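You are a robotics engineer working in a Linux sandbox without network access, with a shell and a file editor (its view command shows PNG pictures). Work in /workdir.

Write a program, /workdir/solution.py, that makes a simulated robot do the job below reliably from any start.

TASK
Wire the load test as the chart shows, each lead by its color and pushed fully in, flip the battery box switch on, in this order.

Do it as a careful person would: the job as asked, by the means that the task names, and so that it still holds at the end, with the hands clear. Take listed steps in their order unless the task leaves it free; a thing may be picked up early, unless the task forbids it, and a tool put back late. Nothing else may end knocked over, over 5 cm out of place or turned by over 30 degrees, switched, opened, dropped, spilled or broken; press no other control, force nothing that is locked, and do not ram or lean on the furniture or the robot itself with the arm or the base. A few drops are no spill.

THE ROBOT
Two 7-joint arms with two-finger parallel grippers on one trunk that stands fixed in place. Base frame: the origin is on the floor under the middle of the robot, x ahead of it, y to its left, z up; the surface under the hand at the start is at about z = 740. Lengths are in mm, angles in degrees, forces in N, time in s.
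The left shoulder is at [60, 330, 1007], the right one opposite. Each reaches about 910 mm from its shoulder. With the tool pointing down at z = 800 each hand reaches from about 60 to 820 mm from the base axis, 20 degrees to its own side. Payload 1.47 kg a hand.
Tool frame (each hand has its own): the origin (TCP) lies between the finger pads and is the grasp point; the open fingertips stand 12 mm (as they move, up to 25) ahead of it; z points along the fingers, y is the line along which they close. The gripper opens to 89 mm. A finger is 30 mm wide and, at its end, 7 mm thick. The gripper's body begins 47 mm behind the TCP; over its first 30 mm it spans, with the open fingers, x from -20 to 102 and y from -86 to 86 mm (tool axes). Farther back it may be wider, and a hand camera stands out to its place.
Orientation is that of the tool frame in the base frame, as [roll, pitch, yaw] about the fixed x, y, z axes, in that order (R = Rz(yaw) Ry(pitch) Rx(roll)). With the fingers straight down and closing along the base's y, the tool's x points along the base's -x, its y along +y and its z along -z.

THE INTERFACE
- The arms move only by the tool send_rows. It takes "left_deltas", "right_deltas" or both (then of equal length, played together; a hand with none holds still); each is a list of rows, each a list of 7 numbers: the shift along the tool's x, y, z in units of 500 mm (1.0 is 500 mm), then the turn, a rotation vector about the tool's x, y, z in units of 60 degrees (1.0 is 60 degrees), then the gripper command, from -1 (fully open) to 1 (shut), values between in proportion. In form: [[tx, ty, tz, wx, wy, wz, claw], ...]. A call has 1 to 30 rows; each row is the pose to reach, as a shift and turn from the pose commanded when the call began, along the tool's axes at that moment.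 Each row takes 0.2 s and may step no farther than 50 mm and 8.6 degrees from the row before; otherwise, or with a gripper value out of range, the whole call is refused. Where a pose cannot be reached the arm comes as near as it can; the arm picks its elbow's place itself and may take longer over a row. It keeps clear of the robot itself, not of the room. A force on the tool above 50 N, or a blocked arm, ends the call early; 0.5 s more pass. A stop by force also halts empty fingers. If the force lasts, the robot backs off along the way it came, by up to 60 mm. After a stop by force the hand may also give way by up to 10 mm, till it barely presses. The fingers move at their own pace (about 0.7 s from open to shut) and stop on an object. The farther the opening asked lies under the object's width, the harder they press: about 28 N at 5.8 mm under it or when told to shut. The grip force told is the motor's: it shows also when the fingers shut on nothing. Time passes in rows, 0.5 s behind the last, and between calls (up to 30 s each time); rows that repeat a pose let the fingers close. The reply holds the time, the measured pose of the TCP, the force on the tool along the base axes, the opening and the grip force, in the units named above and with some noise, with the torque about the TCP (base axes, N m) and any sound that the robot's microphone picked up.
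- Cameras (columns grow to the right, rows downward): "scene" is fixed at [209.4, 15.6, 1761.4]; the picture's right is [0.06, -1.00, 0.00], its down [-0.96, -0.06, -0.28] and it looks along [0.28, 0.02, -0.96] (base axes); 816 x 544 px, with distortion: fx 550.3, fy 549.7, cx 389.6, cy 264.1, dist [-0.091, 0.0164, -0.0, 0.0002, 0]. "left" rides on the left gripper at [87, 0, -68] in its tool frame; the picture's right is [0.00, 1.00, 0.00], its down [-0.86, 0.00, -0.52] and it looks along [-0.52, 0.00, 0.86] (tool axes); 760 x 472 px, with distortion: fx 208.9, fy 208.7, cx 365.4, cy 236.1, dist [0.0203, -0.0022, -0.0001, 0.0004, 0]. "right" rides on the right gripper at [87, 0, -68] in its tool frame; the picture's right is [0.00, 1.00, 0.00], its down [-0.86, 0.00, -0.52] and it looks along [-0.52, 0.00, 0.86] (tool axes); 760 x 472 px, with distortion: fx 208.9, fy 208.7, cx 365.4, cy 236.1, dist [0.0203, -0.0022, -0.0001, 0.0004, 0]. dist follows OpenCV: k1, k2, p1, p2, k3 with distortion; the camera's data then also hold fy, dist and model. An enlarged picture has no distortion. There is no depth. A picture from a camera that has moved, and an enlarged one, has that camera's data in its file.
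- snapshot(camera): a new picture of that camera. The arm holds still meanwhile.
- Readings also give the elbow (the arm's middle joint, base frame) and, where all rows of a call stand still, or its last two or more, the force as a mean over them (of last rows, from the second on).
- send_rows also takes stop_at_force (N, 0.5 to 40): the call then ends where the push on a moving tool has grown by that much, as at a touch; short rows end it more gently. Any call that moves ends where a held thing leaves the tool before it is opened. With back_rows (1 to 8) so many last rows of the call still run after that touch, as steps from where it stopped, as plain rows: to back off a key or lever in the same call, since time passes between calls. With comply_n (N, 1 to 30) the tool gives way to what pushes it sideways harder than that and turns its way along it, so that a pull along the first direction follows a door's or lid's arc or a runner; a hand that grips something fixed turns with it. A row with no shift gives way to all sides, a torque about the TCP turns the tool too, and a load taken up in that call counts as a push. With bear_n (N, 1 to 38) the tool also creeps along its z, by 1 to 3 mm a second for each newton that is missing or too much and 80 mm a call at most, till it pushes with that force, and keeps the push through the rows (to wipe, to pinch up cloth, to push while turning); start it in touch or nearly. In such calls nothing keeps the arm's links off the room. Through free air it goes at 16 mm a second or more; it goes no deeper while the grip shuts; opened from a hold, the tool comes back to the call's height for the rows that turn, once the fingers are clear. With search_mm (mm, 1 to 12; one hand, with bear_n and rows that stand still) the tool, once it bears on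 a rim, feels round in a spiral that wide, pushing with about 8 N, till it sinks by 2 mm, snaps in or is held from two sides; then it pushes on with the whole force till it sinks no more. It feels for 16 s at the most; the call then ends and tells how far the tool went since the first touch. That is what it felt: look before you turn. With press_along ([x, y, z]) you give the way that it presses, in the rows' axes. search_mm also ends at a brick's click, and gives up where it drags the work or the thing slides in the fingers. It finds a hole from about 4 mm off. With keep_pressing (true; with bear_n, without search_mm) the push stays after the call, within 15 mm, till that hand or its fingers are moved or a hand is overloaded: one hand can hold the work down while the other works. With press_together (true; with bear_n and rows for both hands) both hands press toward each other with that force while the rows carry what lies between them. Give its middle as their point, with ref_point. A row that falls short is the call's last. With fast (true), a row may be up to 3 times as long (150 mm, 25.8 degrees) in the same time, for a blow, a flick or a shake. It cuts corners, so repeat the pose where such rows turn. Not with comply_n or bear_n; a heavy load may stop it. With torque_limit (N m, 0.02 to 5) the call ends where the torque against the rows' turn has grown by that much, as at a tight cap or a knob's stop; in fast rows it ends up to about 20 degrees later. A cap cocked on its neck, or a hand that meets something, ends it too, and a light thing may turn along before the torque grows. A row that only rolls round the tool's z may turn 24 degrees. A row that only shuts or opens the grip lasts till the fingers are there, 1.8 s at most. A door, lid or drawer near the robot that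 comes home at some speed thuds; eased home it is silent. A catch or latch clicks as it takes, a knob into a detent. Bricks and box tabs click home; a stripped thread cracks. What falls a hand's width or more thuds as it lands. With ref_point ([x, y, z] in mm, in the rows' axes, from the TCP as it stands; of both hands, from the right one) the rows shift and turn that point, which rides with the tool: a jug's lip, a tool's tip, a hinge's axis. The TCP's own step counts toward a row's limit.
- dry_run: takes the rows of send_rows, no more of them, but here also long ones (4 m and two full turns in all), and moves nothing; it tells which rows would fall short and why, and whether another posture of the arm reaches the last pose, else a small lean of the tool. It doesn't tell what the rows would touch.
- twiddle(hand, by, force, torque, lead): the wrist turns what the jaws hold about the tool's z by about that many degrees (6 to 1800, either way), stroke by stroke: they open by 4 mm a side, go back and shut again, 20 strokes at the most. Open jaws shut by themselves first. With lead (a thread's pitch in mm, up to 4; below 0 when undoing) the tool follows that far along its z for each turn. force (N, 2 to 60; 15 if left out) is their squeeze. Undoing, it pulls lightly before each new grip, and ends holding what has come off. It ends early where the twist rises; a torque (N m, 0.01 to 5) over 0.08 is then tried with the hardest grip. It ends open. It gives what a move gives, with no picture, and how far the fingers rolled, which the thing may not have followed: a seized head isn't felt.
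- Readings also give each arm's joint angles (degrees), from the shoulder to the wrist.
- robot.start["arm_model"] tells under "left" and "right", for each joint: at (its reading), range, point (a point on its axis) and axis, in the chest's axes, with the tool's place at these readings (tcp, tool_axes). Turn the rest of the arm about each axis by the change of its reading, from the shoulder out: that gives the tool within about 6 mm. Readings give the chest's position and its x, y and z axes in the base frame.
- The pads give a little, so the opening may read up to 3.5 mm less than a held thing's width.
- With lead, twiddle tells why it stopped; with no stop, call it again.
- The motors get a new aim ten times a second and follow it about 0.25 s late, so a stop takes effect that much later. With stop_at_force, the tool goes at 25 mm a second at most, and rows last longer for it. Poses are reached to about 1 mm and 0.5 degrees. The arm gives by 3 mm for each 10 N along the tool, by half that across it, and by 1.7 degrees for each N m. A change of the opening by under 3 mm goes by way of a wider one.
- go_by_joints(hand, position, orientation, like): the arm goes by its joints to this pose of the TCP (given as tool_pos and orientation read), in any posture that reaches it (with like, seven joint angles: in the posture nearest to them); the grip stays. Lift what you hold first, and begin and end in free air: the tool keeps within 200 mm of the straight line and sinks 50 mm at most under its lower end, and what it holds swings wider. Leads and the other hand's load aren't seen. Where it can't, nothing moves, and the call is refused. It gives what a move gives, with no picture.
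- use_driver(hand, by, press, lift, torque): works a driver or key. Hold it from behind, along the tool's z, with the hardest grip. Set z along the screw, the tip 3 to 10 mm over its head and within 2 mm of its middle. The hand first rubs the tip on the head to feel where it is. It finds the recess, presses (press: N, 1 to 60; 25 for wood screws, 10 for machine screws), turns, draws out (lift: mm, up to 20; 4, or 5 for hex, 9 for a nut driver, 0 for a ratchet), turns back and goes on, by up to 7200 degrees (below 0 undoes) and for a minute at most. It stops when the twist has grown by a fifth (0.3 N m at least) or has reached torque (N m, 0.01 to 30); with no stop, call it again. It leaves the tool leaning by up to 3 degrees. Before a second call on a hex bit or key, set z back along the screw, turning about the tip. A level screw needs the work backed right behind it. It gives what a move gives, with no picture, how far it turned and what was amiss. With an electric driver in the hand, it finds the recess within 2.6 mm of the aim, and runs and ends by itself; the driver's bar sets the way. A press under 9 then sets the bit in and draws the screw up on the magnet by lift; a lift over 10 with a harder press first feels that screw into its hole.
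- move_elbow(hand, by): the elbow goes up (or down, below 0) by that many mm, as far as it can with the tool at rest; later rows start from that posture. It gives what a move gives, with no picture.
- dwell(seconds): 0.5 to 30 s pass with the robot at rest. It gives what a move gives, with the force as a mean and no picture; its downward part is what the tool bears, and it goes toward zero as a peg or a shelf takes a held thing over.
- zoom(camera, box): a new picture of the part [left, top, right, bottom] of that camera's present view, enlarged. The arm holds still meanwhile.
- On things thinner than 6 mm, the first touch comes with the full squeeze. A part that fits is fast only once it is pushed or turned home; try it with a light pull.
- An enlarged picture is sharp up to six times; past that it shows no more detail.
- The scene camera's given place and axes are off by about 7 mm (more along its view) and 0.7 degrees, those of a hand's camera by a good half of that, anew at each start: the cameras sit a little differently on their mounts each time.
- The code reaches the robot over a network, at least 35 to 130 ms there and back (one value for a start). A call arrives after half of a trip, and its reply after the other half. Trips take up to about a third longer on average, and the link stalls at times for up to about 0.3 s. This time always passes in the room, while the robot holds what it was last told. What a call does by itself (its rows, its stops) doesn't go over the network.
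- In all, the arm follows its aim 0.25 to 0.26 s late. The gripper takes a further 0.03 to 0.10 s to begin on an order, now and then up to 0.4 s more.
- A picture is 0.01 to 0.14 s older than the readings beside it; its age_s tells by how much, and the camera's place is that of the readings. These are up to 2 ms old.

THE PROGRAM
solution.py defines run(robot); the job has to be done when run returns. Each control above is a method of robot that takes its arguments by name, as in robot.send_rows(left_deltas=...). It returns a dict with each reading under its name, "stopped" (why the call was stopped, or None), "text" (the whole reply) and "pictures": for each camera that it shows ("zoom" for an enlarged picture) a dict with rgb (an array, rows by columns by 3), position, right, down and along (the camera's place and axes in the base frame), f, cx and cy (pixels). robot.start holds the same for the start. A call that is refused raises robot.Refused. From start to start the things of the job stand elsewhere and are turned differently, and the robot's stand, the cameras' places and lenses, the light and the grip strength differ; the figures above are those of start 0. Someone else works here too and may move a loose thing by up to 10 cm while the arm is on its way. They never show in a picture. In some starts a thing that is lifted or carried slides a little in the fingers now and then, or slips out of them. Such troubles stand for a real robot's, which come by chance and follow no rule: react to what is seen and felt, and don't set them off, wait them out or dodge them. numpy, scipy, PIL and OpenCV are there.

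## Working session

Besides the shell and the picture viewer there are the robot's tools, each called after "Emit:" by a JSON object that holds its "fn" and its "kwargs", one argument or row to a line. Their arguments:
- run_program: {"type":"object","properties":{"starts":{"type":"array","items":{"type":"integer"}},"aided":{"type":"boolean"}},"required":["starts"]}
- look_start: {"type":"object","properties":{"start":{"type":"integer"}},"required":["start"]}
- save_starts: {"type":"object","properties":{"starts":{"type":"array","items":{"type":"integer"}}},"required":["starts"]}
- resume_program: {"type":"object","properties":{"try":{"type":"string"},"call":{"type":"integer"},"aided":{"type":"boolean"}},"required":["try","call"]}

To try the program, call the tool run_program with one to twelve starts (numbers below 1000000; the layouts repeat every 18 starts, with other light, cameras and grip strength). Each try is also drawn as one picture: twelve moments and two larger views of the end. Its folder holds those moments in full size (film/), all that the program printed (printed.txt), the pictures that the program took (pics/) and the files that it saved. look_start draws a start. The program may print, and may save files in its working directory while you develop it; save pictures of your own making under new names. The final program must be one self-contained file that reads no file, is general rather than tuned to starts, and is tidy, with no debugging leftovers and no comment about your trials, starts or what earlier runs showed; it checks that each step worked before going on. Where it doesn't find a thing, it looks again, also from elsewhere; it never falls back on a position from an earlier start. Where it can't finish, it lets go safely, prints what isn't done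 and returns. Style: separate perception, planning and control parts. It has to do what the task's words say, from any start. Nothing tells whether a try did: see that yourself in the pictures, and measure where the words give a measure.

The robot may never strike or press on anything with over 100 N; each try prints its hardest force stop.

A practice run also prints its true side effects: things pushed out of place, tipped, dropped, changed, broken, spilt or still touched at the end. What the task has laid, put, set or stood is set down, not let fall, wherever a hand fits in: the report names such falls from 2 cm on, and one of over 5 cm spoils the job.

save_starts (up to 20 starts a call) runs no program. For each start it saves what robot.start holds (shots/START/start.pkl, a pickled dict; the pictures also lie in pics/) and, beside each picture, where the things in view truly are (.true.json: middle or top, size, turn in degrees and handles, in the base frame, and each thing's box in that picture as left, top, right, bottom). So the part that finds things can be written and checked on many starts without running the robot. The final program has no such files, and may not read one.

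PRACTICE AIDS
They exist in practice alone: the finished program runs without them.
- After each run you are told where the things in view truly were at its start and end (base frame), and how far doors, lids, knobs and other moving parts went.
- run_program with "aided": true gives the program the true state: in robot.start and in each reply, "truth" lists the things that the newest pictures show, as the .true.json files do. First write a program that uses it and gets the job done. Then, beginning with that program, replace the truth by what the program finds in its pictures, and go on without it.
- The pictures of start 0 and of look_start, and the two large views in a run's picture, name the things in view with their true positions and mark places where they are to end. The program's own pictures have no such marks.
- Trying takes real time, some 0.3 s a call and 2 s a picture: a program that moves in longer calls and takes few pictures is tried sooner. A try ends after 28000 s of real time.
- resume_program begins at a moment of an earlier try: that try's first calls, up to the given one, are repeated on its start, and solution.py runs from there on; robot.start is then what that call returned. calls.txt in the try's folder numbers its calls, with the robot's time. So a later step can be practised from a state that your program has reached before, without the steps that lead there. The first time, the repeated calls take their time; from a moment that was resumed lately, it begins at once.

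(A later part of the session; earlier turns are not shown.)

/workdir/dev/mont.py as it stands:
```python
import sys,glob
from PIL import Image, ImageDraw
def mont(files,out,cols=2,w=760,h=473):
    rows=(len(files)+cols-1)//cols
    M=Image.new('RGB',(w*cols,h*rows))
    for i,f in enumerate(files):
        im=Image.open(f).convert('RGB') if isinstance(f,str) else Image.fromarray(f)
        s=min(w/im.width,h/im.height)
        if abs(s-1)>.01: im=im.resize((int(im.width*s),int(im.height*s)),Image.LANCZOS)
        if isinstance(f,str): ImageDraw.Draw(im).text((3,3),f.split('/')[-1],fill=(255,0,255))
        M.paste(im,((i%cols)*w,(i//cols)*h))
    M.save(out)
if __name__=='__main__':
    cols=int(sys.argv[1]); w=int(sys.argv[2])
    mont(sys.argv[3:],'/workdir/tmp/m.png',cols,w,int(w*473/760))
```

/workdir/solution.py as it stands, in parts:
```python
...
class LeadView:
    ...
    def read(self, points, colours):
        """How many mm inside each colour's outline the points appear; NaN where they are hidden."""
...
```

Emit:
{"fn": "run_program", "kwargs": {
  "starts": [111972,291379,335642,76587,394846,727145,826364,853331,329392,882831,149613,384491]
}}

```text
start 111972: the program ran to its end; ended at 1151 s after 689 calls; force stops 0; side effects: none; picture: runs/023_start111972/film.png
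truly, at the start (base frame, mm): black banana lead middle [467.0, 80.0, 742.0]; black rig plug middle [573.0, 121.0, 745.0], turned 98.0 degrees; black rig plug middle [580.0, 70.0, 745.0], turned 98.0 degrees; red banana lead middle [478.0, -36.0, 742.0]; red rig plug middle [579.0, 19.0, 745.0], turned 106.0 degrees; red rig plug middle [593.0, -32.0, 745.0], turned 106.0 degrees; yellow banana lead middle [482.0, 264.0, 742.0]; yellow rig plug middle [596.0, 270.0, 745.0], turned 80.0 degrees; yellow rig plug middle [587.0, 219.0, 745.0], turned 80.0 degrees; orange banana lead middle [496.0, -167.0, 742.0]; orange rig plug middle [609.0, -159.0, 745.0], turned 87.0 degrees; orange rig plug middle [602.0, -209.0, 745.0], turned 81.0 degrees; blue banana lead middle [472.0, -104.0, 743.0]; blue rig plug middle [581.0, -69.0, 745.0], turned 97.0 degrees; blue rig plug middle [585.0, -119.0, 745.0], turned 91.0 degrees; battery box switch middle [712.0, 228.0, 827.0], turned to -12.0 degrees (shut -12.0, open 12.0)
truly, at the end (base frame, mm): black banana lead middle [579.0, 112.0, 760.0]; black rig plug middle [674.0, 210.0, 782.0], turned 86.0 degrees; black rig plug middle [674.0, 6.0, 782.0], turned 88.0 degrees; red banana lead middle [601.0, 170.0, 769.0]; red rig plug middle [701.0, 117.0, 782.0], turned 91.0 degrees; red rig plug middle [677.0, 249.0, 782.0], turned 86.0 degrees; yellow banana lead middle [596.0, 19.0, 767.0]; yellow rig plug middle [673.0, -34.0, 782.0], turned 88.0 degrees; yellow rig plug middle [702.0, 77.0, 782.0], turned 91.0 degrees; orange banana lead middle [573.0, -137.0, 762.0]; orange rig plug middle [672.0, -74.0, 782.0], turned 89.0 degrees; orange rig plug middle [685.0, -198.0, 782.0], turned 84.0 degrees; blue banana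 lead middle [570.0, -177.0, 762.0]; blue rig plug middle [671.0, -114.0, 782.0], turned 88.0 degrees; blue rig plug middle [681.0, -237.0, 782.0], turned 85.0 degrees; battery box switch middle [712.0, 227.0, 827.0], turned to 12.0 degrees (shut -12.0, open 12.0)
truly, parts that move: battery box switch turns from -12 (shut) to 12 (open) degrees: -12 at the start, -12 to 12 on the way, 12 at the end
wiring: something lies under a finger
Done: all ten plugs are in, and the switch is on.

start 291379: the program ran to its end; ended at 1011 s after 575 calls; force stops 0; side effects: none; picture: runs/023_start291379/film.png
truly, at the start (base frame, mm): black banana lead middle [402.0, 243.0, 742.0]; black rig plug middle [515.0, 256.0, 745.0], turned 83.0 degrees; black rig plug middle [508.0, 204.0, 745.0], turned 83.0 degrees; red banana lead middle [377.0, 98.0, 742.0]; red rig plug middle [485.0, 137.0, 745.0], turned 97.0 degrees; red rig plug middle [491.0, 85.0, 745.0], turned 97.0 degrees; yellow banana lead middle [341.0, 347.0, 742.0]; yellow rig plug middle [455.0, 335.0, 745.0], turned 71.0 degrees; yellow rig plug middle [437.0, 286.0, 745.0], turned 71.0 degrees; orange banana lead middle [417.0, -87.0, 742.0]; orange rig plug middle [528.0, -62.0, 745.0], turned 90.0 degrees; orange rig plug middle [528.0, -114.0, 745.0], turned 90.0 degrees; blue banana lead middle [433.0, 28.0, 742.0]; blue rig plug middle [548.0, 29.0, 745.0], turned 77.0 degrees; blue rig plug middle [536.0, -22.0, 745.0], turned 77.0 degrees; battery box switch middle [633.0, 336.0, 827.0], turned to -12.0 degrees (shut -12.0, open 12.0)
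truly, at the end (base frame, mm): black banana lead middle [502.0, 215.0, 761.0]; black rig plug middle [597.0, 316.0, 782.0], turned 89.0 degrees; black rig plug middle [597.0, 107.0, 782.0], turned 87.0 degrees; red banana lead middle [503.0, 305.0, 765.0]; red rig plug middle [588.0, 229.0, 782.0], turned 86.0 degrees; red rig plug middle [597.0, 356.0, 782.0], turned 89.0 degrees; yellow banana lead middle [499.0, 124.0, 763.0]; yellow rig plug middle [595.0, 67.0, 782.0], turned 87.0 degrees; yellow rig plug middle [586.0, 189.0, 782.0], turned 86.0 degrees; orange banana lead middle [491.0, -38.0, 762.0]; orange rig plug middle [593.0, 27.0, 782.0], turned 87.0 degrees; orange rig plug middle [600.0, -97.0, 782.0], turned 90.0 degrees; blue banana lead middle [489.0, -77.0, 763.0]; blue rig plug middle [591.0, -13.0, 782.0], turned 86.0 degrees; blue rig plug middle [600.0, -138.0, 782.0], turned 90.0 degrees; battery box switch middle [633.0, 335.0, 827.0], turned to 12.0 degrees (shut -12.0, open 12.0)
truly, parts that move: battery box switch turns from -12 (shut) to 12 (open) degrees: -12 at the start, -12 to 12 on the way, 12 at the end
Done: all ten plugs are in, and the switch is on.

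start 335642: the program ran to its end; ended at 916 s after 548 calls; force stops 0; side effects: none; picture: runs/023_start335642/film.png
truly, at the start (base frame, mm): black banana lead middle [525.0, 130.0, 742.0]; black rig plug middle [635.0, 153.0, 745.0], turned 94.0 degrees; black rig plug middle [636.0, 107.0, 745.0], turned 90.0 degrees; red banana lead middle [501.0, -25.0, 742.0]; red rig plug middle [602.0, 28.0, 745.0], turned 104.0 degrees; red rig plug middle [615.0, -23.0, 745.0], turned 104.0 degrees; yellow banana lead middle [493.0, 202.0, 742.0]; yellow rig plug middle [606.0, 249.0, 745.0], turned 107.0 degrees; yellow rig plug middle [597.0, 200.0, 745.0], turned 104.0 degrees; orange banana lead middle [446.0, -258.0, 742.0]; orange rig plug middle [529.0, -180.0, 745.0], turned 120.0 degrees; orange rig plug middle [555.0, -225.0, 745.0], turned 120.0 degrees; blue banana lead middle [521.0, -139.0, 742.0]; blue rig plug middle [611.0, -68.0, 745.0], turned 115.0 degrees; blue rig plug middle [633.0, -115.0, 745.0], turned 115.0 degrees; battery box switch middle [714.0, 227.0, 827.0], turned to -12.0 degrees (shut -12.0, open 12.0)
truly, at the end (base frame, mm): black banana lead middle [595.0, 96.0, 762.0]; black rig plug middle [680.0, 204.0, 782.0], turned 95.0 degrees; black rig plug middle [701.0, -3.0, 782.0], turned 89.0 degrees; red banana lead middle [574.0, 175.0, 762.0]; red rig plug middle [677.0, 243.0, 782.0], turned 95.0 degrees; red rig plug middle [683.0, 112.0, 782.0], turned 88.0 degrees; yellow banana lead middle [600.0, 3.0, 764.0]; yellow rig plug middle [701.0, -43.0, 782.0], turned 89.0 degrees; yellow rig plug middle [681.0, 72.0, 782.0], turned 88.0 degrees; orange banana lead middle [590.0, -134.0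, 763.0]; orange rig plug middle [700.0, -84.0, 782.0], turned 89.0 degrees; orange rig plug middle [694.0, -197.0, 782.0], turned 86.0 degrees; blue banana lead middle [588.0, -173.0, 762.0]; blue rig plug middle [699.0, -123.0, 782.0], turned 89.0 degrees; blue rig plug middle [691.0, -237.0, 782.0], turned 85.0 degrees; battery box switch middle [714.0, 226.0, 827.0], turned to 12.0 degrees (shut -12.0, open 12.0)
truly, parts that move: battery box switch turns from -12 (shut) to 12 (open) degrees: -12 at the start, -12 to 12 on the way, 12 at the end
Done: all ten plugs are in, and the switch is on.

start 76587: the program ran to its end; ended at 950 s after 556 calls; force stops 0; side effects: none; picture: runs/023_start76587/film.png
truly, at the start (base frame, mm): black banana lead middle [328.0, 10.0, 742.0]; black rig plug middle [429.0, 61.0, 745.0], turned 104.0 degrees; black rig plug middle [442.0, 11.0, 745.0], turned 104.0 degrees; red banana lead middle [342.0, -86.0, 742.0]; red rig plug middle [444.0, -33.0, 745.0], turned 104.0 degrees; red rig plug middle [456.0, -84.0, 745.0], turned 104.0 degrees; yellow banana lead middle [382.0, 202.0, 742.0]; yellow rig plug middle [495.0, 217.0, 745.0], turned 84.0 degrees; yellow rig plug middle [490.0, 166.0, 745.0], turned 84.0 degrees; orange banana lead middle [323.0, -234.0, 742.0]; orange rig plug middle [429.0, -275.0, 745.0], turned 56.0 degrees; orange rig plug middle [400.0, -318.0, 745.0], turned 56.0 degrees; blue banana lead middle [374.0, -159.0, 742.0]; blue rig plug middle [486.0, -137.0, 745.0], turned 88.0 degrees; blue rig plug middle [484.0, -189.0, 745.0], turned 88.0 degrees; battery box switch middle [570.0, 139.0, 827.0], turned to -12.0 degrees (shut -12.0, open 12.0)
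truly, at the end (base frame, mm): black banana lead middle [449.0, 3.0, 760.0]; black rig plug middle [536.0, 115.0, 782.0], turned 96.0 degrees; black rig plug middle [552.0, -97.0, 782.0], turned 90.0 degrees; red banana lead middle [449.0, 86.0, 766.0]; red rig plug middle [542.0, 20.0, 782.0], turned 99.0 degrees; red rig plug middle [532.0, 155.0, 782.0], turned 96.0 degrees; yellow banana lead middle [456.0, -89.0, 764.0]; yellow rig plug middle [552.0, -137.0, 782.0], turned 90.0 degrees; yellow rig plug middle [548.0, -20.0, 782.0], turned 99.0 degrees; orange banana lead middle [447.0, -252.0, 763.0]; orange rig plug middle [552.0, -177.0, 782.0], turned 90.0 degrees; orange rig plug middle [550.0, -297.0, 782.0], turned 90.0 degrees; blue banana lead middle [445.0, -270.0, 762.0]; blue rig plug middle [552.0, -217.0, 782.0], turned 90.0 degrees; blue rig plug middle [550.0, -337.0, 782.0], turned 90.0 degrees; battery box switch middle [570.0, 138.0, 827.0], turned to 12.0 degrees (shut -12.0, open 12.0)
truly, parts that move: battery box switch turns from -12 (shut) to 12 (open) degrees: -12 at the start, -12 to 12 on the way, 12 at the end
Done: all ten plugs are in, and the switch is on.

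start 394846: the program ran to its end; ended at 906 s after 524 calls; force stops 0; side effects: none; picture: runs/023_start394846/film.png
truly, at the start (base frame, mm): black banana lead middle [479.0, 77.0, 742.0]; black rig plug middle [591.0, 94.0, 745.0], turned 85.0 degrees; black rig plug middle [587.0, 42.0, 745.0], turned 85.0 degrees; red banana lead middle [433.0, -50.0, 742.0]; red rig plug middle [546.0, -38.0, 745.0], turned 83.0 degrees; red rig plug middle [540.0, -90.0, 745.0], turned 83.0 degrees; yellow banana lead middle [460.0, 228.0, 742.0]; yellow rig plug middle [570.0, 257.0, 745.0], turned 92.0 degrees; yellow rig plug middle [572.0, 205.0, 745.0], turned 92.0 degrees; orange banana lead middle [461.0, -254.0, 742.0]; orange rig plug middle [575.0, -255.0, 745.0], turned 76.0 degrees; orange rig plug middle [563.0, -306.0, 745.0], turned 76.0 degrees; blue banana lead middle [476.0, -160.0, 742.0]; blue rig plug middle [588.0, -137.0, 745.0], turned 88.0 degrees; blue rig plug middle [587.0, -189.0, 745.0], turned 88.0 degrees; battery box switch middle [663.0, 180.0, 827.0], turned to -12.0 degrees (shut -12.0, open 12.0)
truly, at the end (base frame, mm): black banana lead middle [545.0, 44.0, 760.0]; black rig plug middle [631.0, 154.0, 782.0], turned 100.0 degrees; black rig plug middle [652.0, -47.0, 782.0], turned 90.0 degrees; red banana lead middle [547.0, 125.0, 766.0]; red rig plug middle [652.0, 69.0, 782.0], turned 90.0 degrees; red rig plug middle [624.0, 193.0, 782.0], turned 100.0 degrees; yellow banana lead middle [558.0, -35.0, 764.0]; yellow rig plug middle [652.0, -87.0, 782.0], turned 90.0 degrees; yellow rig plug middle [651.0, 29.0, 782.0], turned 90.0 degrees; orange banana lead middle [545.0, -190.0, 763.0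]; orange rig plug middle [652.0, -128.0, 782.0], turned 90.0 degrees; orange rig plug middle [651.0, -247.0, 782.0], turned 89.0 degrees; blue banana lead middle [545.0, -225.0, 762.0]; blue rig plug middle [652.0, -167.0, 782.0], turned 90.0 degrees; blue rig plug middle [651.0, -286.0, 782.0], turned 89.0 degrees; battery box switch middle [663.0, 179.0, 827.0], turned to 12.0 degrees (shut -12.0, open 12.0)
truly, parts that move: battery box switch turns from -12 (shut) to 12 (open) degrees: -12 at the start, -12 to 12 on the way, 12 at the end
Done: all ten plugs are in, and the switch is on.

start 727145: the program ran to its end; ended at 949 s after 579 calls; force stops 0; side effects: none; picture: runs/023_start727145/film.png
truly, at the start (base frame, mm): black banana lead middle [484.0, 166.0, 742.0]; black rig plug middle [596.0, 146.0, 745.0], turned 66.0 degrees; black rig plug middle [575.0, 98.0, 745.0], turned 66.0 degrees; red banana lead middle [468.0, 15.0, 742.0]; red rig plug middle [581.0, 32.0, 745.0], turned 85.0 degrees; red rig plug middle [577.0, -20.0, 745.0], turned 85.0 degrees; yellow banana lead middle [448.0, 332.0, 742.0]; yellow rig plug middle [554.0, 289.0, 745.0], turned 55.0 degrees; yellow rig plug middle [524.0, 247.0, 745.0], turned 55.0 degrees; orange banana lead middle [379.0, -132.0, 744.0]; orange rig plug middle [486.0, -174.0, 745.0], turned 64.0 degrees; orange rig plug middle [453.0, -217.0, 745.0], turned 53.0 degrees; blue banana lead middle [408.0, -102.0, 742.0]; blue rig plug middle [514.0, -60.0, 745.0], turned 96.0 degrees; blue rig plug middle [522.0, -112.0, 745.0], turned 99.0 degrees; battery box switch middle [686.0, 231.0, 827.0], turned to -12.0 degrees (shut -12.0, open 12.0)
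truly, at the end (base frame, mm): black banana lead middle [554.0, 106.0, 761.0]; black rig plug middle [650.0, 210.0, 782.0], turned 90.0 degrees; black rig plug middle [647.0, -1.0, 782.0], turned 91.0 degrees; red banana lead middle [544.0, 183.0, 762.0]; red rig plug middle [650.0, 250.0, 782.0], turned 90.0 degrees; red rig plug middle [649.0, 121.0, 782.0], turned 92.0 degrees; yellow banana lead middle [557.0, 14.0, 765.0]; yellow rig plug middle [649.0, -41.0, 782.0], turned 91.0 degrees; yellow rig plug middle [651.0, 81.0, 782.0], turned 92.0 degrees; orange banana lead middle [543.0, -138.0, 762.0]; orange rig plug middle [650.0, -81.0, 782.0], turned 91.0 degrees; orange rig plug middle [650.0, -198.0, 782.0], turned 90.0 degrees; blue banana lead middle [543.0, -181.0, 762.0]; blue rig plug middle [650.0, -121.0, 782.0], turned 91.0 degrees; blue rig plug middle [650.0, -238.0, 782.0], turned 90.0 degrees; battery box switch middle [686.0, 230.0, 827.0], turned to 12.0 degrees (shut -12.0, open 12.0)
truly, parts that move: battery box switch turns from -12 (shut) to 12 (open) degrees: -12 at the start, -12 to 12 on the way, 12 at the end
wiring: the plug didn't snap in
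Done: all ten plugs are in, and the switch is on.

start 826364: the program ran to its end; ended at 1151 s after 668 calls; force stops 0; side effects: none; picture: runs/023_start826364/film.png
truly, at the start (base frame, mm): black banana lead middle [452.0, 154.0, 742.0]; black rig plug middle [566.0, 154.0, 745.0], turned 77.0 degrees; black rig plug middle [554.0, 104.0, 745.0], turned 77.0 degrees; red banana lead middle [488.0, -23.0, 744.0]; red rig plug middle [587.0, 37.0, 745.0], turned 109.0 degrees; red rig plug middle [601.0, -13.0, 745.0], turned 107.0 degrees; yellow banana lead middle [485.0, 236.0, 742.0]; yellow rig plug middle [595.0, 265.0, 745.0], turned 92.0 degrees; yellow rig plug middle [597.0, 213.0, 745.0], turned 92.0 degrees; orange banana lead middle [415.0, -191.0, 742.0]; orange rig plug middle [529.0, -186.0, 745.0], turned 79.0 degrees; orange rig plug middle [519.0, -237.0, 745.0], turned 79.0 degrees; blue banana lead middle [448.0, -95.0, 743.0]; blue rig plug middle [560.0, -93.0, 745.0], turned 78.0 degrees; blue rig plug middle [554.0, -137.0, 745.0], turned 79.0 degrees; battery box switch middle [677.0, 241.0, 827.0], turned to -12.0 degrees (shut -12.0, open 12.0)
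truly, at the end (base frame, mm): black banana lead middle [553.0, 107.0, 760.0]; black rig plug middle [643.0, 218.0, 782.0], turned 96.0 degrees; black rig plug middle [652.0, 2.0, 782.0], turned 90.0 degrees; red banana lead middle [560.0, 194.0, 766.0]; red rig plug middle [651.0, 118.0, 782.0], turned 89.0 degrees; red rig plug middle [639.0, 257.0, 782.0], turned 96.0 degrees; yellow banana lead middle [557.0, 15.0, 764.0]; yellow rig plug middle [652.0, -38.0, 782.0], turned 90.0 degrees; yellow rig plug middle [650.0, 78.0, 782.0], turned 89.0 degrees; orange banana lead middle [537.0, -126.0, 762.0]; orange rig plug middle [652.0, -78.0, 782.0], turned 90.0 degrees; orange rig plug middle [634.0, -197.0, 782.0], turned 83.0 degrees; blue banana lead middle [534.0, -165.0, 763.0]; blue rig plug middle [652.0, -118.0, 782.0], turned 90.0 degrees; blue rig plug middle [629.0, -236.0, 782.0], turned 82.0 degrees; battery box switch middle [677.0, 240.0, 827.0], turned to 12.0 degrees (shut -12.0, open 12.0)
truly, parts that move: battery box switch turns from -12 (shut) to 12 (open) degrees: -12 at the start, -12 to 12 on the way, 12 at the end
Done: all ten plugs are in, and the switch is on.

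start 853331: the program ran to its end; ended at 908 s after 520 calls; force stops 0; side effects: none; picture: runs/023_start853331/film.png
truly, at the start (base frame, mm): black banana lead middle [329.0, 194.0, 743.0]; black rig plug middle [428.0, 234.0, 746.0], turned 93.0 degrees; black rig plug middle [447.0, 191.0, 745.0], turned 101.0 degrees; red banana lead middle [400.0, 82.0, 742.0]; red rig plug middle [496.0, 124.0, 745.0], turned 115.0 degrees; red rig plug middle [518.0, 76.0, 745.0], turned 115.0 degrees; yellow banana lead middle [343.0, 257.0, 743.0]; yellow rig plug middle [428.0, 335.0, 745.0], turned 122.0 degrees; yellow rig plug middle [450.0, 289.0, 745.0], turned 121.0 degrees; orange banana lead middle [336.0, -128.0, 742.0]; orange rig plug middle [439.0, -79.0, 745.0], turned 103.0 degrees; orange rig plug middle [451.0, -129.0, 745.0], turned 103.0 degrees; blue banana lead middle [316.0, 34.0, 742.0]; blue rig plug middle [430.0, 26.0, 745.0], turned 73.0 degrees; blue rig plug middle [414.0, -23.0, 745.0], turned 73.0 degrees; battery box switch middle [571.0, 323.0, 827.0], turned to -12.0 degrees (shut -12.0, open 12.0)
truly, at the end (base frame, mm): black banana lead middle [447.0, 199.0, 761.0]; black rig plug middle [535.0, 302.0, 782.0], turned 91.0 degrees; black rig plug middle [552.0, 102.0, 782.0], turned 90.0 degrees; red banana lead middle [467.0, 310.0, 771.0]; red rig plug middle [551.0, 216.0, 782.0], turned 91.0 degrees; red rig plug middle [535.0, 342.0, 782.0], turned 91.0 degrees; yellow banana lead middle [445.0, 118.0, 762.0]; yellow rig plug middle [551.0, 176.0, 782.0], turned 91.0 degrees; yellow rig plug middle [552.0, 62.0, 782.0], turned 90.0 degrees; orange banana lead middle [437.0, -33.0, 762.0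]; orange rig plug middle [552.0, 22.0, 782.0], turned 90.0 degrees; orange rig plug middle [535.0, -98.0, 782.0], turned 89.0 degrees; blue banana lead middle [436.0, -73.0, 763.0]; blue rig plug middle [551.0, -18.0, 782.0], turned 90.0 degrees; blue rig plug middle [534.0, -138.0, 782.0], turned 89.0 degrees; battery box switch middle [571.0, 322.0, 827.0], turned to 12.0 degrees (shut -12.0, open 12.0)
truly, parts that move: battery box switch turns from -12 (shut) to 12 (open) degrees: -12 at the start, -12 to 12 on the way, 12 at the end
Done: all ten plugs are in, and the switch is on.

start 329392: the program ran to its end; ended at 1044 s after 618 calls; force stops 0; side effects: none; picture: runs/023_start329392/film.png
truly, at the start (base frame, mm): black banana lead middle [394.0, 187.0, 743.0]; black rig plug middle [489.0, 260.0, 745.0], turned 117.0 degrees; black rig plug middle [499.0, 209.0, 745.0], turned 120.0 degrees; red banana lead middle [370.0, 119.0, 745.0]; red rig plug middle [482.0, 146.0, 745.0], turned 91.0 degrees; red rig plug middle [481.0, 94.0, 745.0], turned 89.0 degrees; yellow banana lead middle [410.0, 362.0, 742.0]; yellow rig plug middle [524.0, 368.0, 745.0], turned 80.0 degrees; yellow rig plug middle [515.0, 317.0, 745.0], turned 80.0 degrees; orange banana lead middle [426.0, -89.0, 742.0]; orange rig plug middle [540.0, -83.0, 745.0], turned 80.0 degrees; orange rig plug middle [531.0, -134.0, 745.0], turned 80.0 degrees; blue banana lead middle [337.0, 59.0, 742.0]; blue rig plug middle [451.0, 60.0, 745.0], turned 77.0 degrees; blue rig plug middle [440.0, 10.0, 745.0], turned 77.0 degrees; battery box switch middle [603.0, 331.0, 827.0], turned to -12.0 degrees (shut -12.0, open 12.0)
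truly, at the end (base frame, mm): black banana lead middle [490.0, 205.0, 764.0]; black rig plug middle [569.0, 307.0, 782.0], turned 95.0 degrees; black rig plug middle [602.0, 102.0, 782.0], turned 90.0 degrees; red banana lead middle [503.0, 293.0, 765.0]; red rig plug middle [602.0, 218.0, 782.0], turned 90.0 degrees; red rig plug middle [564.0, 347.0, 782.0], turned 96.0 degrees; yellow banana lead middle [507.0, 117.0, 762.0]; yellow rig plug middle [602.0, 62.0, 782.0], turned 90.0 degrees; yellow rig plug middle [602.0, 178.0, 782.0], turned 90.0 degrees; orange banana lead middle [491.0, -31.0, 762.0]; orange rig plug middle [602.0, 22.0, 782.0], turned 90.0 degrees; orange rig plug middle [593.0, -94.0, 782.0], turned 88.0 degrees; blue banana lead middle [490.0, -72.0, 763.0]; blue rig plug middle [602.0, -18.0, 782.0], turned 90.0 degrees; blue rig plug middle [592.0, -134.0, 782.0], turned 88.0 degrees; battery box switch middle [603.0, 330.0, 827.0], turned to 12.0 degrees (shut -12.0, open 12.0)
truly, parts that move: battery box switch turns from -12 (shut) to 12 (open) degrees: -12 at the start, -12 to 12 on the way, 12 at the end
wiring: the right hand was stopped: stopped in row 2 (right hand): the force on the tool changed by as much as was asked; the commanded pose now lies on the row's line, as far along as the tool got
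Done: all ten plugs are in, and the switch is on.

start 882831: the program ran to its end; ended at 904 s after 516 calls; force stops 0; side effects: none; picture: runs/023_start882831/film.png
truly, at the start (base frame, mm): black banana lead middle [300.0, 117.0, 742.0]; black rig plug middle [411.0, 141.0, 745.0], turned 89.0 degrees; black rig plug middle [410.0, 89.0, 745.0], turned 89.0 degrees; red banana lead middle [332.0, -26.0, 746.0]; red rig plug middle [436.0, 15.0, 745.0], turned 100.0 degrees; red rig plug middle [445.0, -35.0, 745.0], turned 99.0 degrees; yellow banana lead middle [299.0, 200.0, 742.0]; yellow rig plug middle [381.0, 279.0, 745.0], turned 121.0 degrees; yellow rig plug middle [408.0, 234.0, 745.0], turned 121.0 degrees; orange banana lead middle [266.0, -132.0, 742.0]; orange rig plug middle [375.0, -165.0, 745.0], turned 60.0 degrees; orange rig plug middle [349.0, -210.0, 745.0], turned 60.0 degrees; blue banana lead middle [260.0, -38.0, 742.0]; blue rig plug middle [373.0, -54.0, 745.0], turned 69.0 degrees; blue rig plug middle [354.0, -102.0, 745.0], turned 69.0 degrees; battery box switch middle [508.0, 234.0, 827.0], turned to -12.0 degrees (shut -12.0, open 12.0)
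truly, at the end (base frame, mm): black banana lead middle [393.0, 95.0, 762.0]; black rig plug middle [477.0, 207.0, 782.0], turned 102.0 degrees; black rig plug middle [502.0, 3.0, 782.0], turned 90.0 degrees; red banana lead middle [362.0, 177.0, 765.0]; red rig plug middle [469.0, 246.0, 782.0], turned 102.0 degrees; red rig plug middle [468.0, 123.0, 782.0], turned 91.0 degrees; yellow banana lead middle [394.0, 8.0, 763.0]; yellow rig plug middle [502.0, -37.0, 782.0], turned 90.0 degrees; yellow rig plug middle [468.0, 83.0, 782.0], turned 91.0 degrees; orange banana lead middle [379.0, -127.0, 762.0]; orange rig plug middle [502.0, -77.0, 782.0], turned 90.0 degrees; orange rig plug middle [466.0, -196.0, 782.0], turned 90.0 degrees; blue banana lead middle [379.0, -163.0, 763.0]; blue rig plug middle [502.0, -117.0, 782.0], turned 90.0 degrees; blue rig plug middle [466.0, -236.0, 782.0], turned 90.0 degrees; battery box switch middle [508.0, 233.0, 827.0], turned to 12.0 degrees (shut -12.0, open 12.0)
truly, parts that move: battery box switch turns from -12 (shut) to 12 (open) degrees: -12 at the start, -12 to 12 on the way, 12 at the end
Done: all ten plugs are in, and the switch is on.

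start 149613: the program ran to its end; ended at 970 s after 549 calls; force stops 0; side effects: none; picture: runs/023_start149613/film.png
truly, at the start (base frame, mm): black banana lead middle [328.0, 9.0, 742.0]; black rig plug middle [429.0, 61.0, 745.0], turned 104.0 degrees; black rig plug middle [442.0, 10.0, 745.0], turned 104.0 degrees; red banana lead middle [342.0, -86.0, 742.0]; red rig plug middle [444.0, -34.0, 745.0], turned 104.0 degrees; red rig plug middle [456.0, -84.0, 745.0], turned 104.0 degrees; yellow banana lead middle [382.0, 202.0, 742.0]; yellow rig plug middle [495.0, 217.0, 745.0], turned 84.0 degrees; yellow rig plug middle [490.0, 166.0, 745.0], turned 84.0 degrees; orange banana lead middle [322.0, -234.0, 742.0]; orange rig plug middle [429.0, -275.0, 745.0], turned 56.0 degrees; orange rig plug middle [400.0, -318.0, 745.0], turned 56.0 degrees; blue banana lead middle [374.0, -159.0, 742.0]; blue rig plug middle [486.0, -137.0, 745.0], turned 88.0 degrees; blue rig plug middle [484.0, -189.0, 745.0], turned 88.0 degrees; battery box switch middle [570.0, 139.0, 827.0], turned to -12.0 degrees (shut -12.0, open 12.0)
truly, at the end (base frame, mm): black banana lead middle [448.0, 4.0, 762.0]; black rig plug middle [536.0, 115.0, 782.0], turned 96.0 degrees; black rig plug middle [550.0, -98.0, 782.0], turned 90.0 degrees; red banana lead middle [436.0, 94.0, 764.0]; red rig plug middle [512.0, 20.0, 782.0], turned 96.0 degrees; red rig plug middle [532.0, 154.0, 782.0], turned 96.0 degrees; yellow banana lead middle [441.0, -95.0, 763.0]; yellow rig plug middle [550.0, -138.0, 782.0], turned 90.0 degrees; yellow rig plug middle [516.0, -20.0, 782.0], turned 96.0 degrees; orange banana lead middle [447.0, -253.0, 763.0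]; orange rig plug middle [550.0, -178.0, 782.0], turned 90.0 degrees; orange rig plug middle [552.0, -297.0, 782.0], turned 90.0 degrees; blue banana lead middle [444.0, -273.0, 762.0]; blue rig plug middle [550.0, -218.0, 782.0], turned 90.0 degrees; blue rig plug middle [552.0, -337.0, 782.0], turned 90.0 degrees; battery box switch middle [570.0, 138.0, 827.0], turned to 12.0 degrees (shut -12.0, open 12.0)
truly, parts that move: battery box switch turns from -12 (shut) to 12 (open) degrees: -12 at the start, -12 to 12 on the way, 12 at the end
Done: all ten plugs are in, and the switch is on.

start 384491: the program ran to its end; ended at 822 s after 496 calls; force stops 0; side effects: none; picture: runs/023_start384491/film.png
truly, at the start (base frame, mm): black banana lead middle [463.0, 211.0, 743.0]; black rig plug middle [572.0, 201.0, 745.0], turned 73.0 degrees; black rig plug middle [565.0, 156.0, 745.0], turned 70.0 degrees; red banana lead middle [418.0, 59.0, 742.0]; red rig plug middle [532.0, 72.0, 745.0], turned 84.0 degrees; red rig plug middle [526.0, 21.0, 745.0], turned 84.0 degrees; yellow banana lead middle [444.0, 278.0, 742.0]; yellow rig plug middle [555.0, 307.0, 745.0], turned 92.0 degrees; yellow rig plug middle [555.0, 263.0, 745.0], turned 96.0 degrees; orange banana lead middle [335.0, -102.0, 740.0]; orange rig plug middle [434.0, -127.0, 745.0], turned 62.0 degrees; orange rig plug middle [441.0, -159.0, 745.0], turned 66.0 degrees; blue banana lead middle [435.0, -64.0, 742.0]; blue rig plug middle [548.0, -44.0, 745.0], turned 87.0 degrees; blue rig plug middle [544.0, -96.0, 745.0], turned 87.0 degrees; battery box switch middle [662.0, 286.0, 827.0], turned to -12.0 degrees (shut -12.0, open 12.0)
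truly, at the end (base frame, mm): black banana lead middle [545.0, 148.0, 761.0]; black rig plug middle [630.0, 260.0, 782.0], turned 100.0 degrees; black rig plug middle [651.0, 52.0, 782.0], turned 90.0 degrees; red banana lead middle [537.0, 235.0, 765.0]; red rig plug middle [634.0, 170.0, 782.0], turned 89.0 degrees; red rig plug middle [624.0, 300.0, 782.0], turned 100.0 degrees; yellow banana lead middle [550.0, 60.0, 763.0]; yellow rig plug middle [651.0, 12.0, 782.0], turned 90.0 degrees; yellow rig plug middle [633.0, 130.0, 782.0], turned 89.0 degrees; orange banana lead middle [544.0, -88.0, 763.0]; orange rig plug middle [652.0, -28.0, 782.0], turned 91.0 degrees; orange rig plug middle [650.0, -146.0, 782.0], turned 89.0 degrees; blue banana lead middle [543.0, -124.0, 762.0]; blue rig plug middle [652.0, -68.0, 782.0], turned 90.0 degrees; blue rig plug middle [648.0, -186.0, 782.0], turned 88.0 degrees; battery box switch middle [663.0, 285.0, 827.0], turned to 12.0 degrees (shut -12.0, open 12.0)
truly, parts that move: battery box switch turns from -12 (shut) to 12 (open) degrees: -12 at the start, -12 to 12 on the way, 12 at the end
Done: all ten plugs are in, and the switch is on.
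```

View /workdir/tmp/m.png

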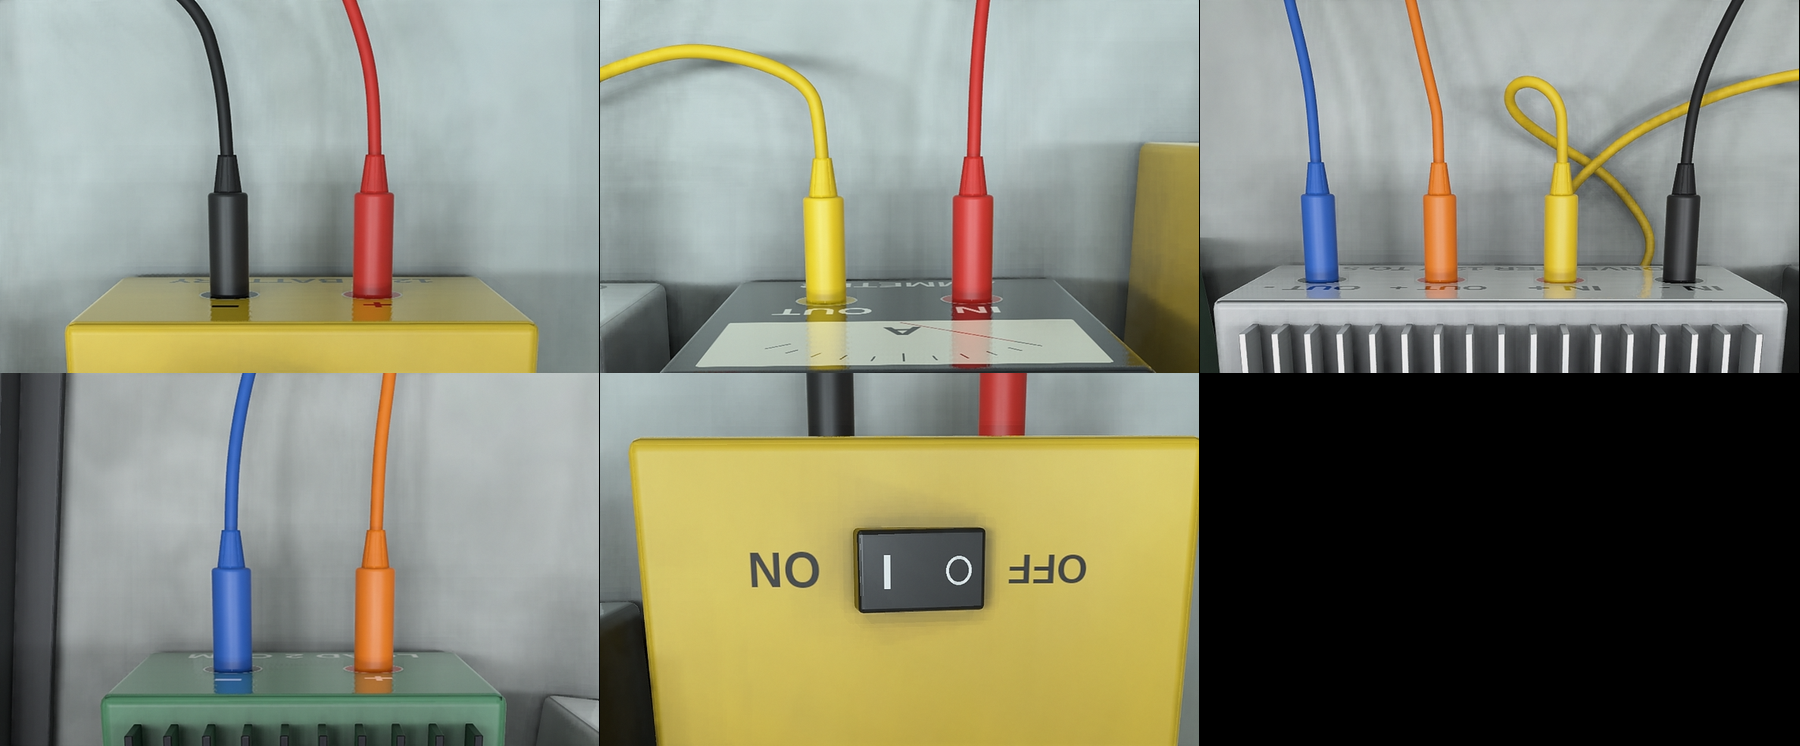

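View /workdir/runs/023_start727145/film.png

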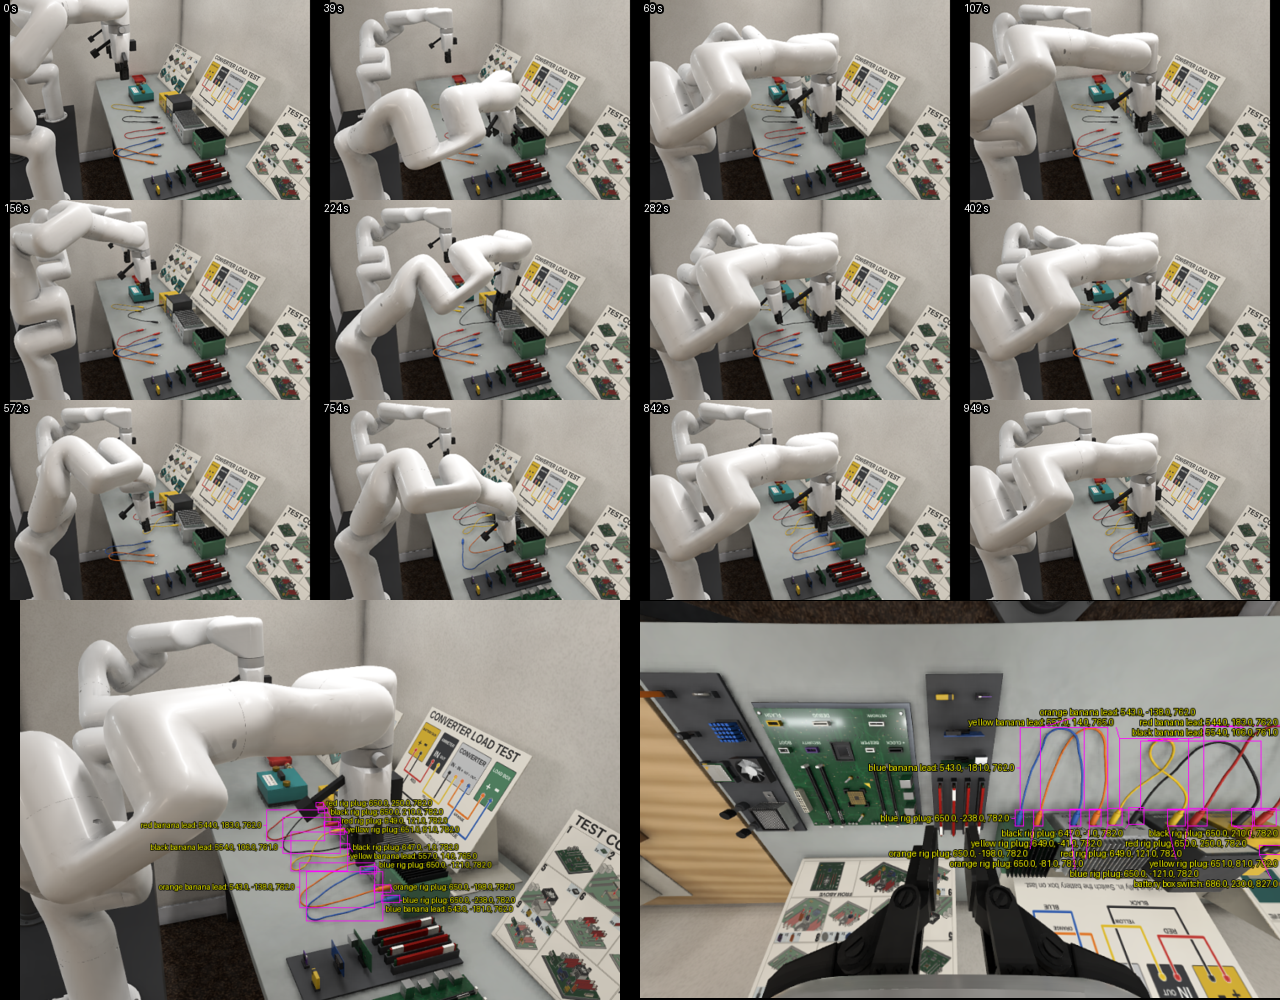

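```bash
cd /workdir && sed -n 1,6p runs/023_start727145/calls.txt | cut -c1-300; grep -c . runs/023_start727145/calls.txt; for d in runs/02[23]_*; do echo $d $(grep -ci "snap\b" $d/calls.txt) $(grep -ci "thud" $d/calls.txt) $(grep -ci "left the\|leaves" $d/calls.txt); done; cmp solution.py runs/023_start727145/solution.py && echo same
```

```text
1 4.7 s go_by_joints
2 8.7 s go_by_joints
3 9.8 s send_rows
4 9.8 s snapshot
5 11.8 s send_rows
6 14.1 s send_rows
579
runs/022_start160261 0 0 0
runs/022_start183582 0 0 0
runs/022_start235355 0 0 0
runs/022_start304201 0 0 0
runs/022_start425746 0 0 0
runs/022_start45848 0 0 0
runs/022_start545458 0 0 0
runs/022_start741225 0 0 0
runs/022_start786447 0 0 0
runs/022_start846060 0 0 0
runs/022_start890450 0 0 0
runs/022_start952967 0 0 0
runs/023_start111972 0 0 0
runs/023_start149613 0 0 0
runs/023_start291379 0 0 0
runs/023_start329392 0 0 0
runs/023_start335642 0 0 0
runs/023_start384491 0 0 0
runs/023_start394846 0 0 0
runs/023_start727145 0 0 0
runs/023_start76587 0 0 0
runs/023_start826364 0 0 0
runs/023_start853331 0 0 0
runs/023_start882831 0 0 0
same
```

```bash
cd /workdir && python - <<'EOF'
exec(open('/workdir/dev/lib.py').read())
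F=[]
for r in ('022_start741225','023_start111972','023_start727145','023_start329392'):
    F+=sorted(glob.glob(f'/workdir/runs/{r}/pics/*.png'))[-5:-1]
mont([cv2.imread(f)[...,::-1].copy() for f in F],'/workdir/tmp/m.png',4,470,292)
EOF
python -m pyflakes solution.py 2>&1 | head; grep -n "#" solution.py | grep -iE "start |trial|run |tried|earlier" | head; tail -22 solution.py
```

```text
python3.13: No module named pyflakes
    def _switch_on(self):
        hand = self.hands["left"]
        press_rocker(hand, self.lookout.find_rocker(hand), self.lookout.boxes["battery"])
        self.switched_on = True

    def do(self):
        if any(self._attempt("finding the boxes", self.lookout.find_boxes) for _ in range(2)) and self._wire():
            any(self._attempt("switching on", self._switch_on) for _ in range(3))
        self._clear_hands()

    def report(self):
        for name, label in sorted(set(COLOUR_OF) - self.wired):
            print(f"Not done: the {COLOUR_OF[name, label]} plug is not in {name} {label}.")
        print("Done: all ten plugs are in, and the switch is on." if self.switched_on
              else "Not done: the switch is not on.")


def run(robot):
    job = Job(robot)
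    job.do()
    job.report()
```

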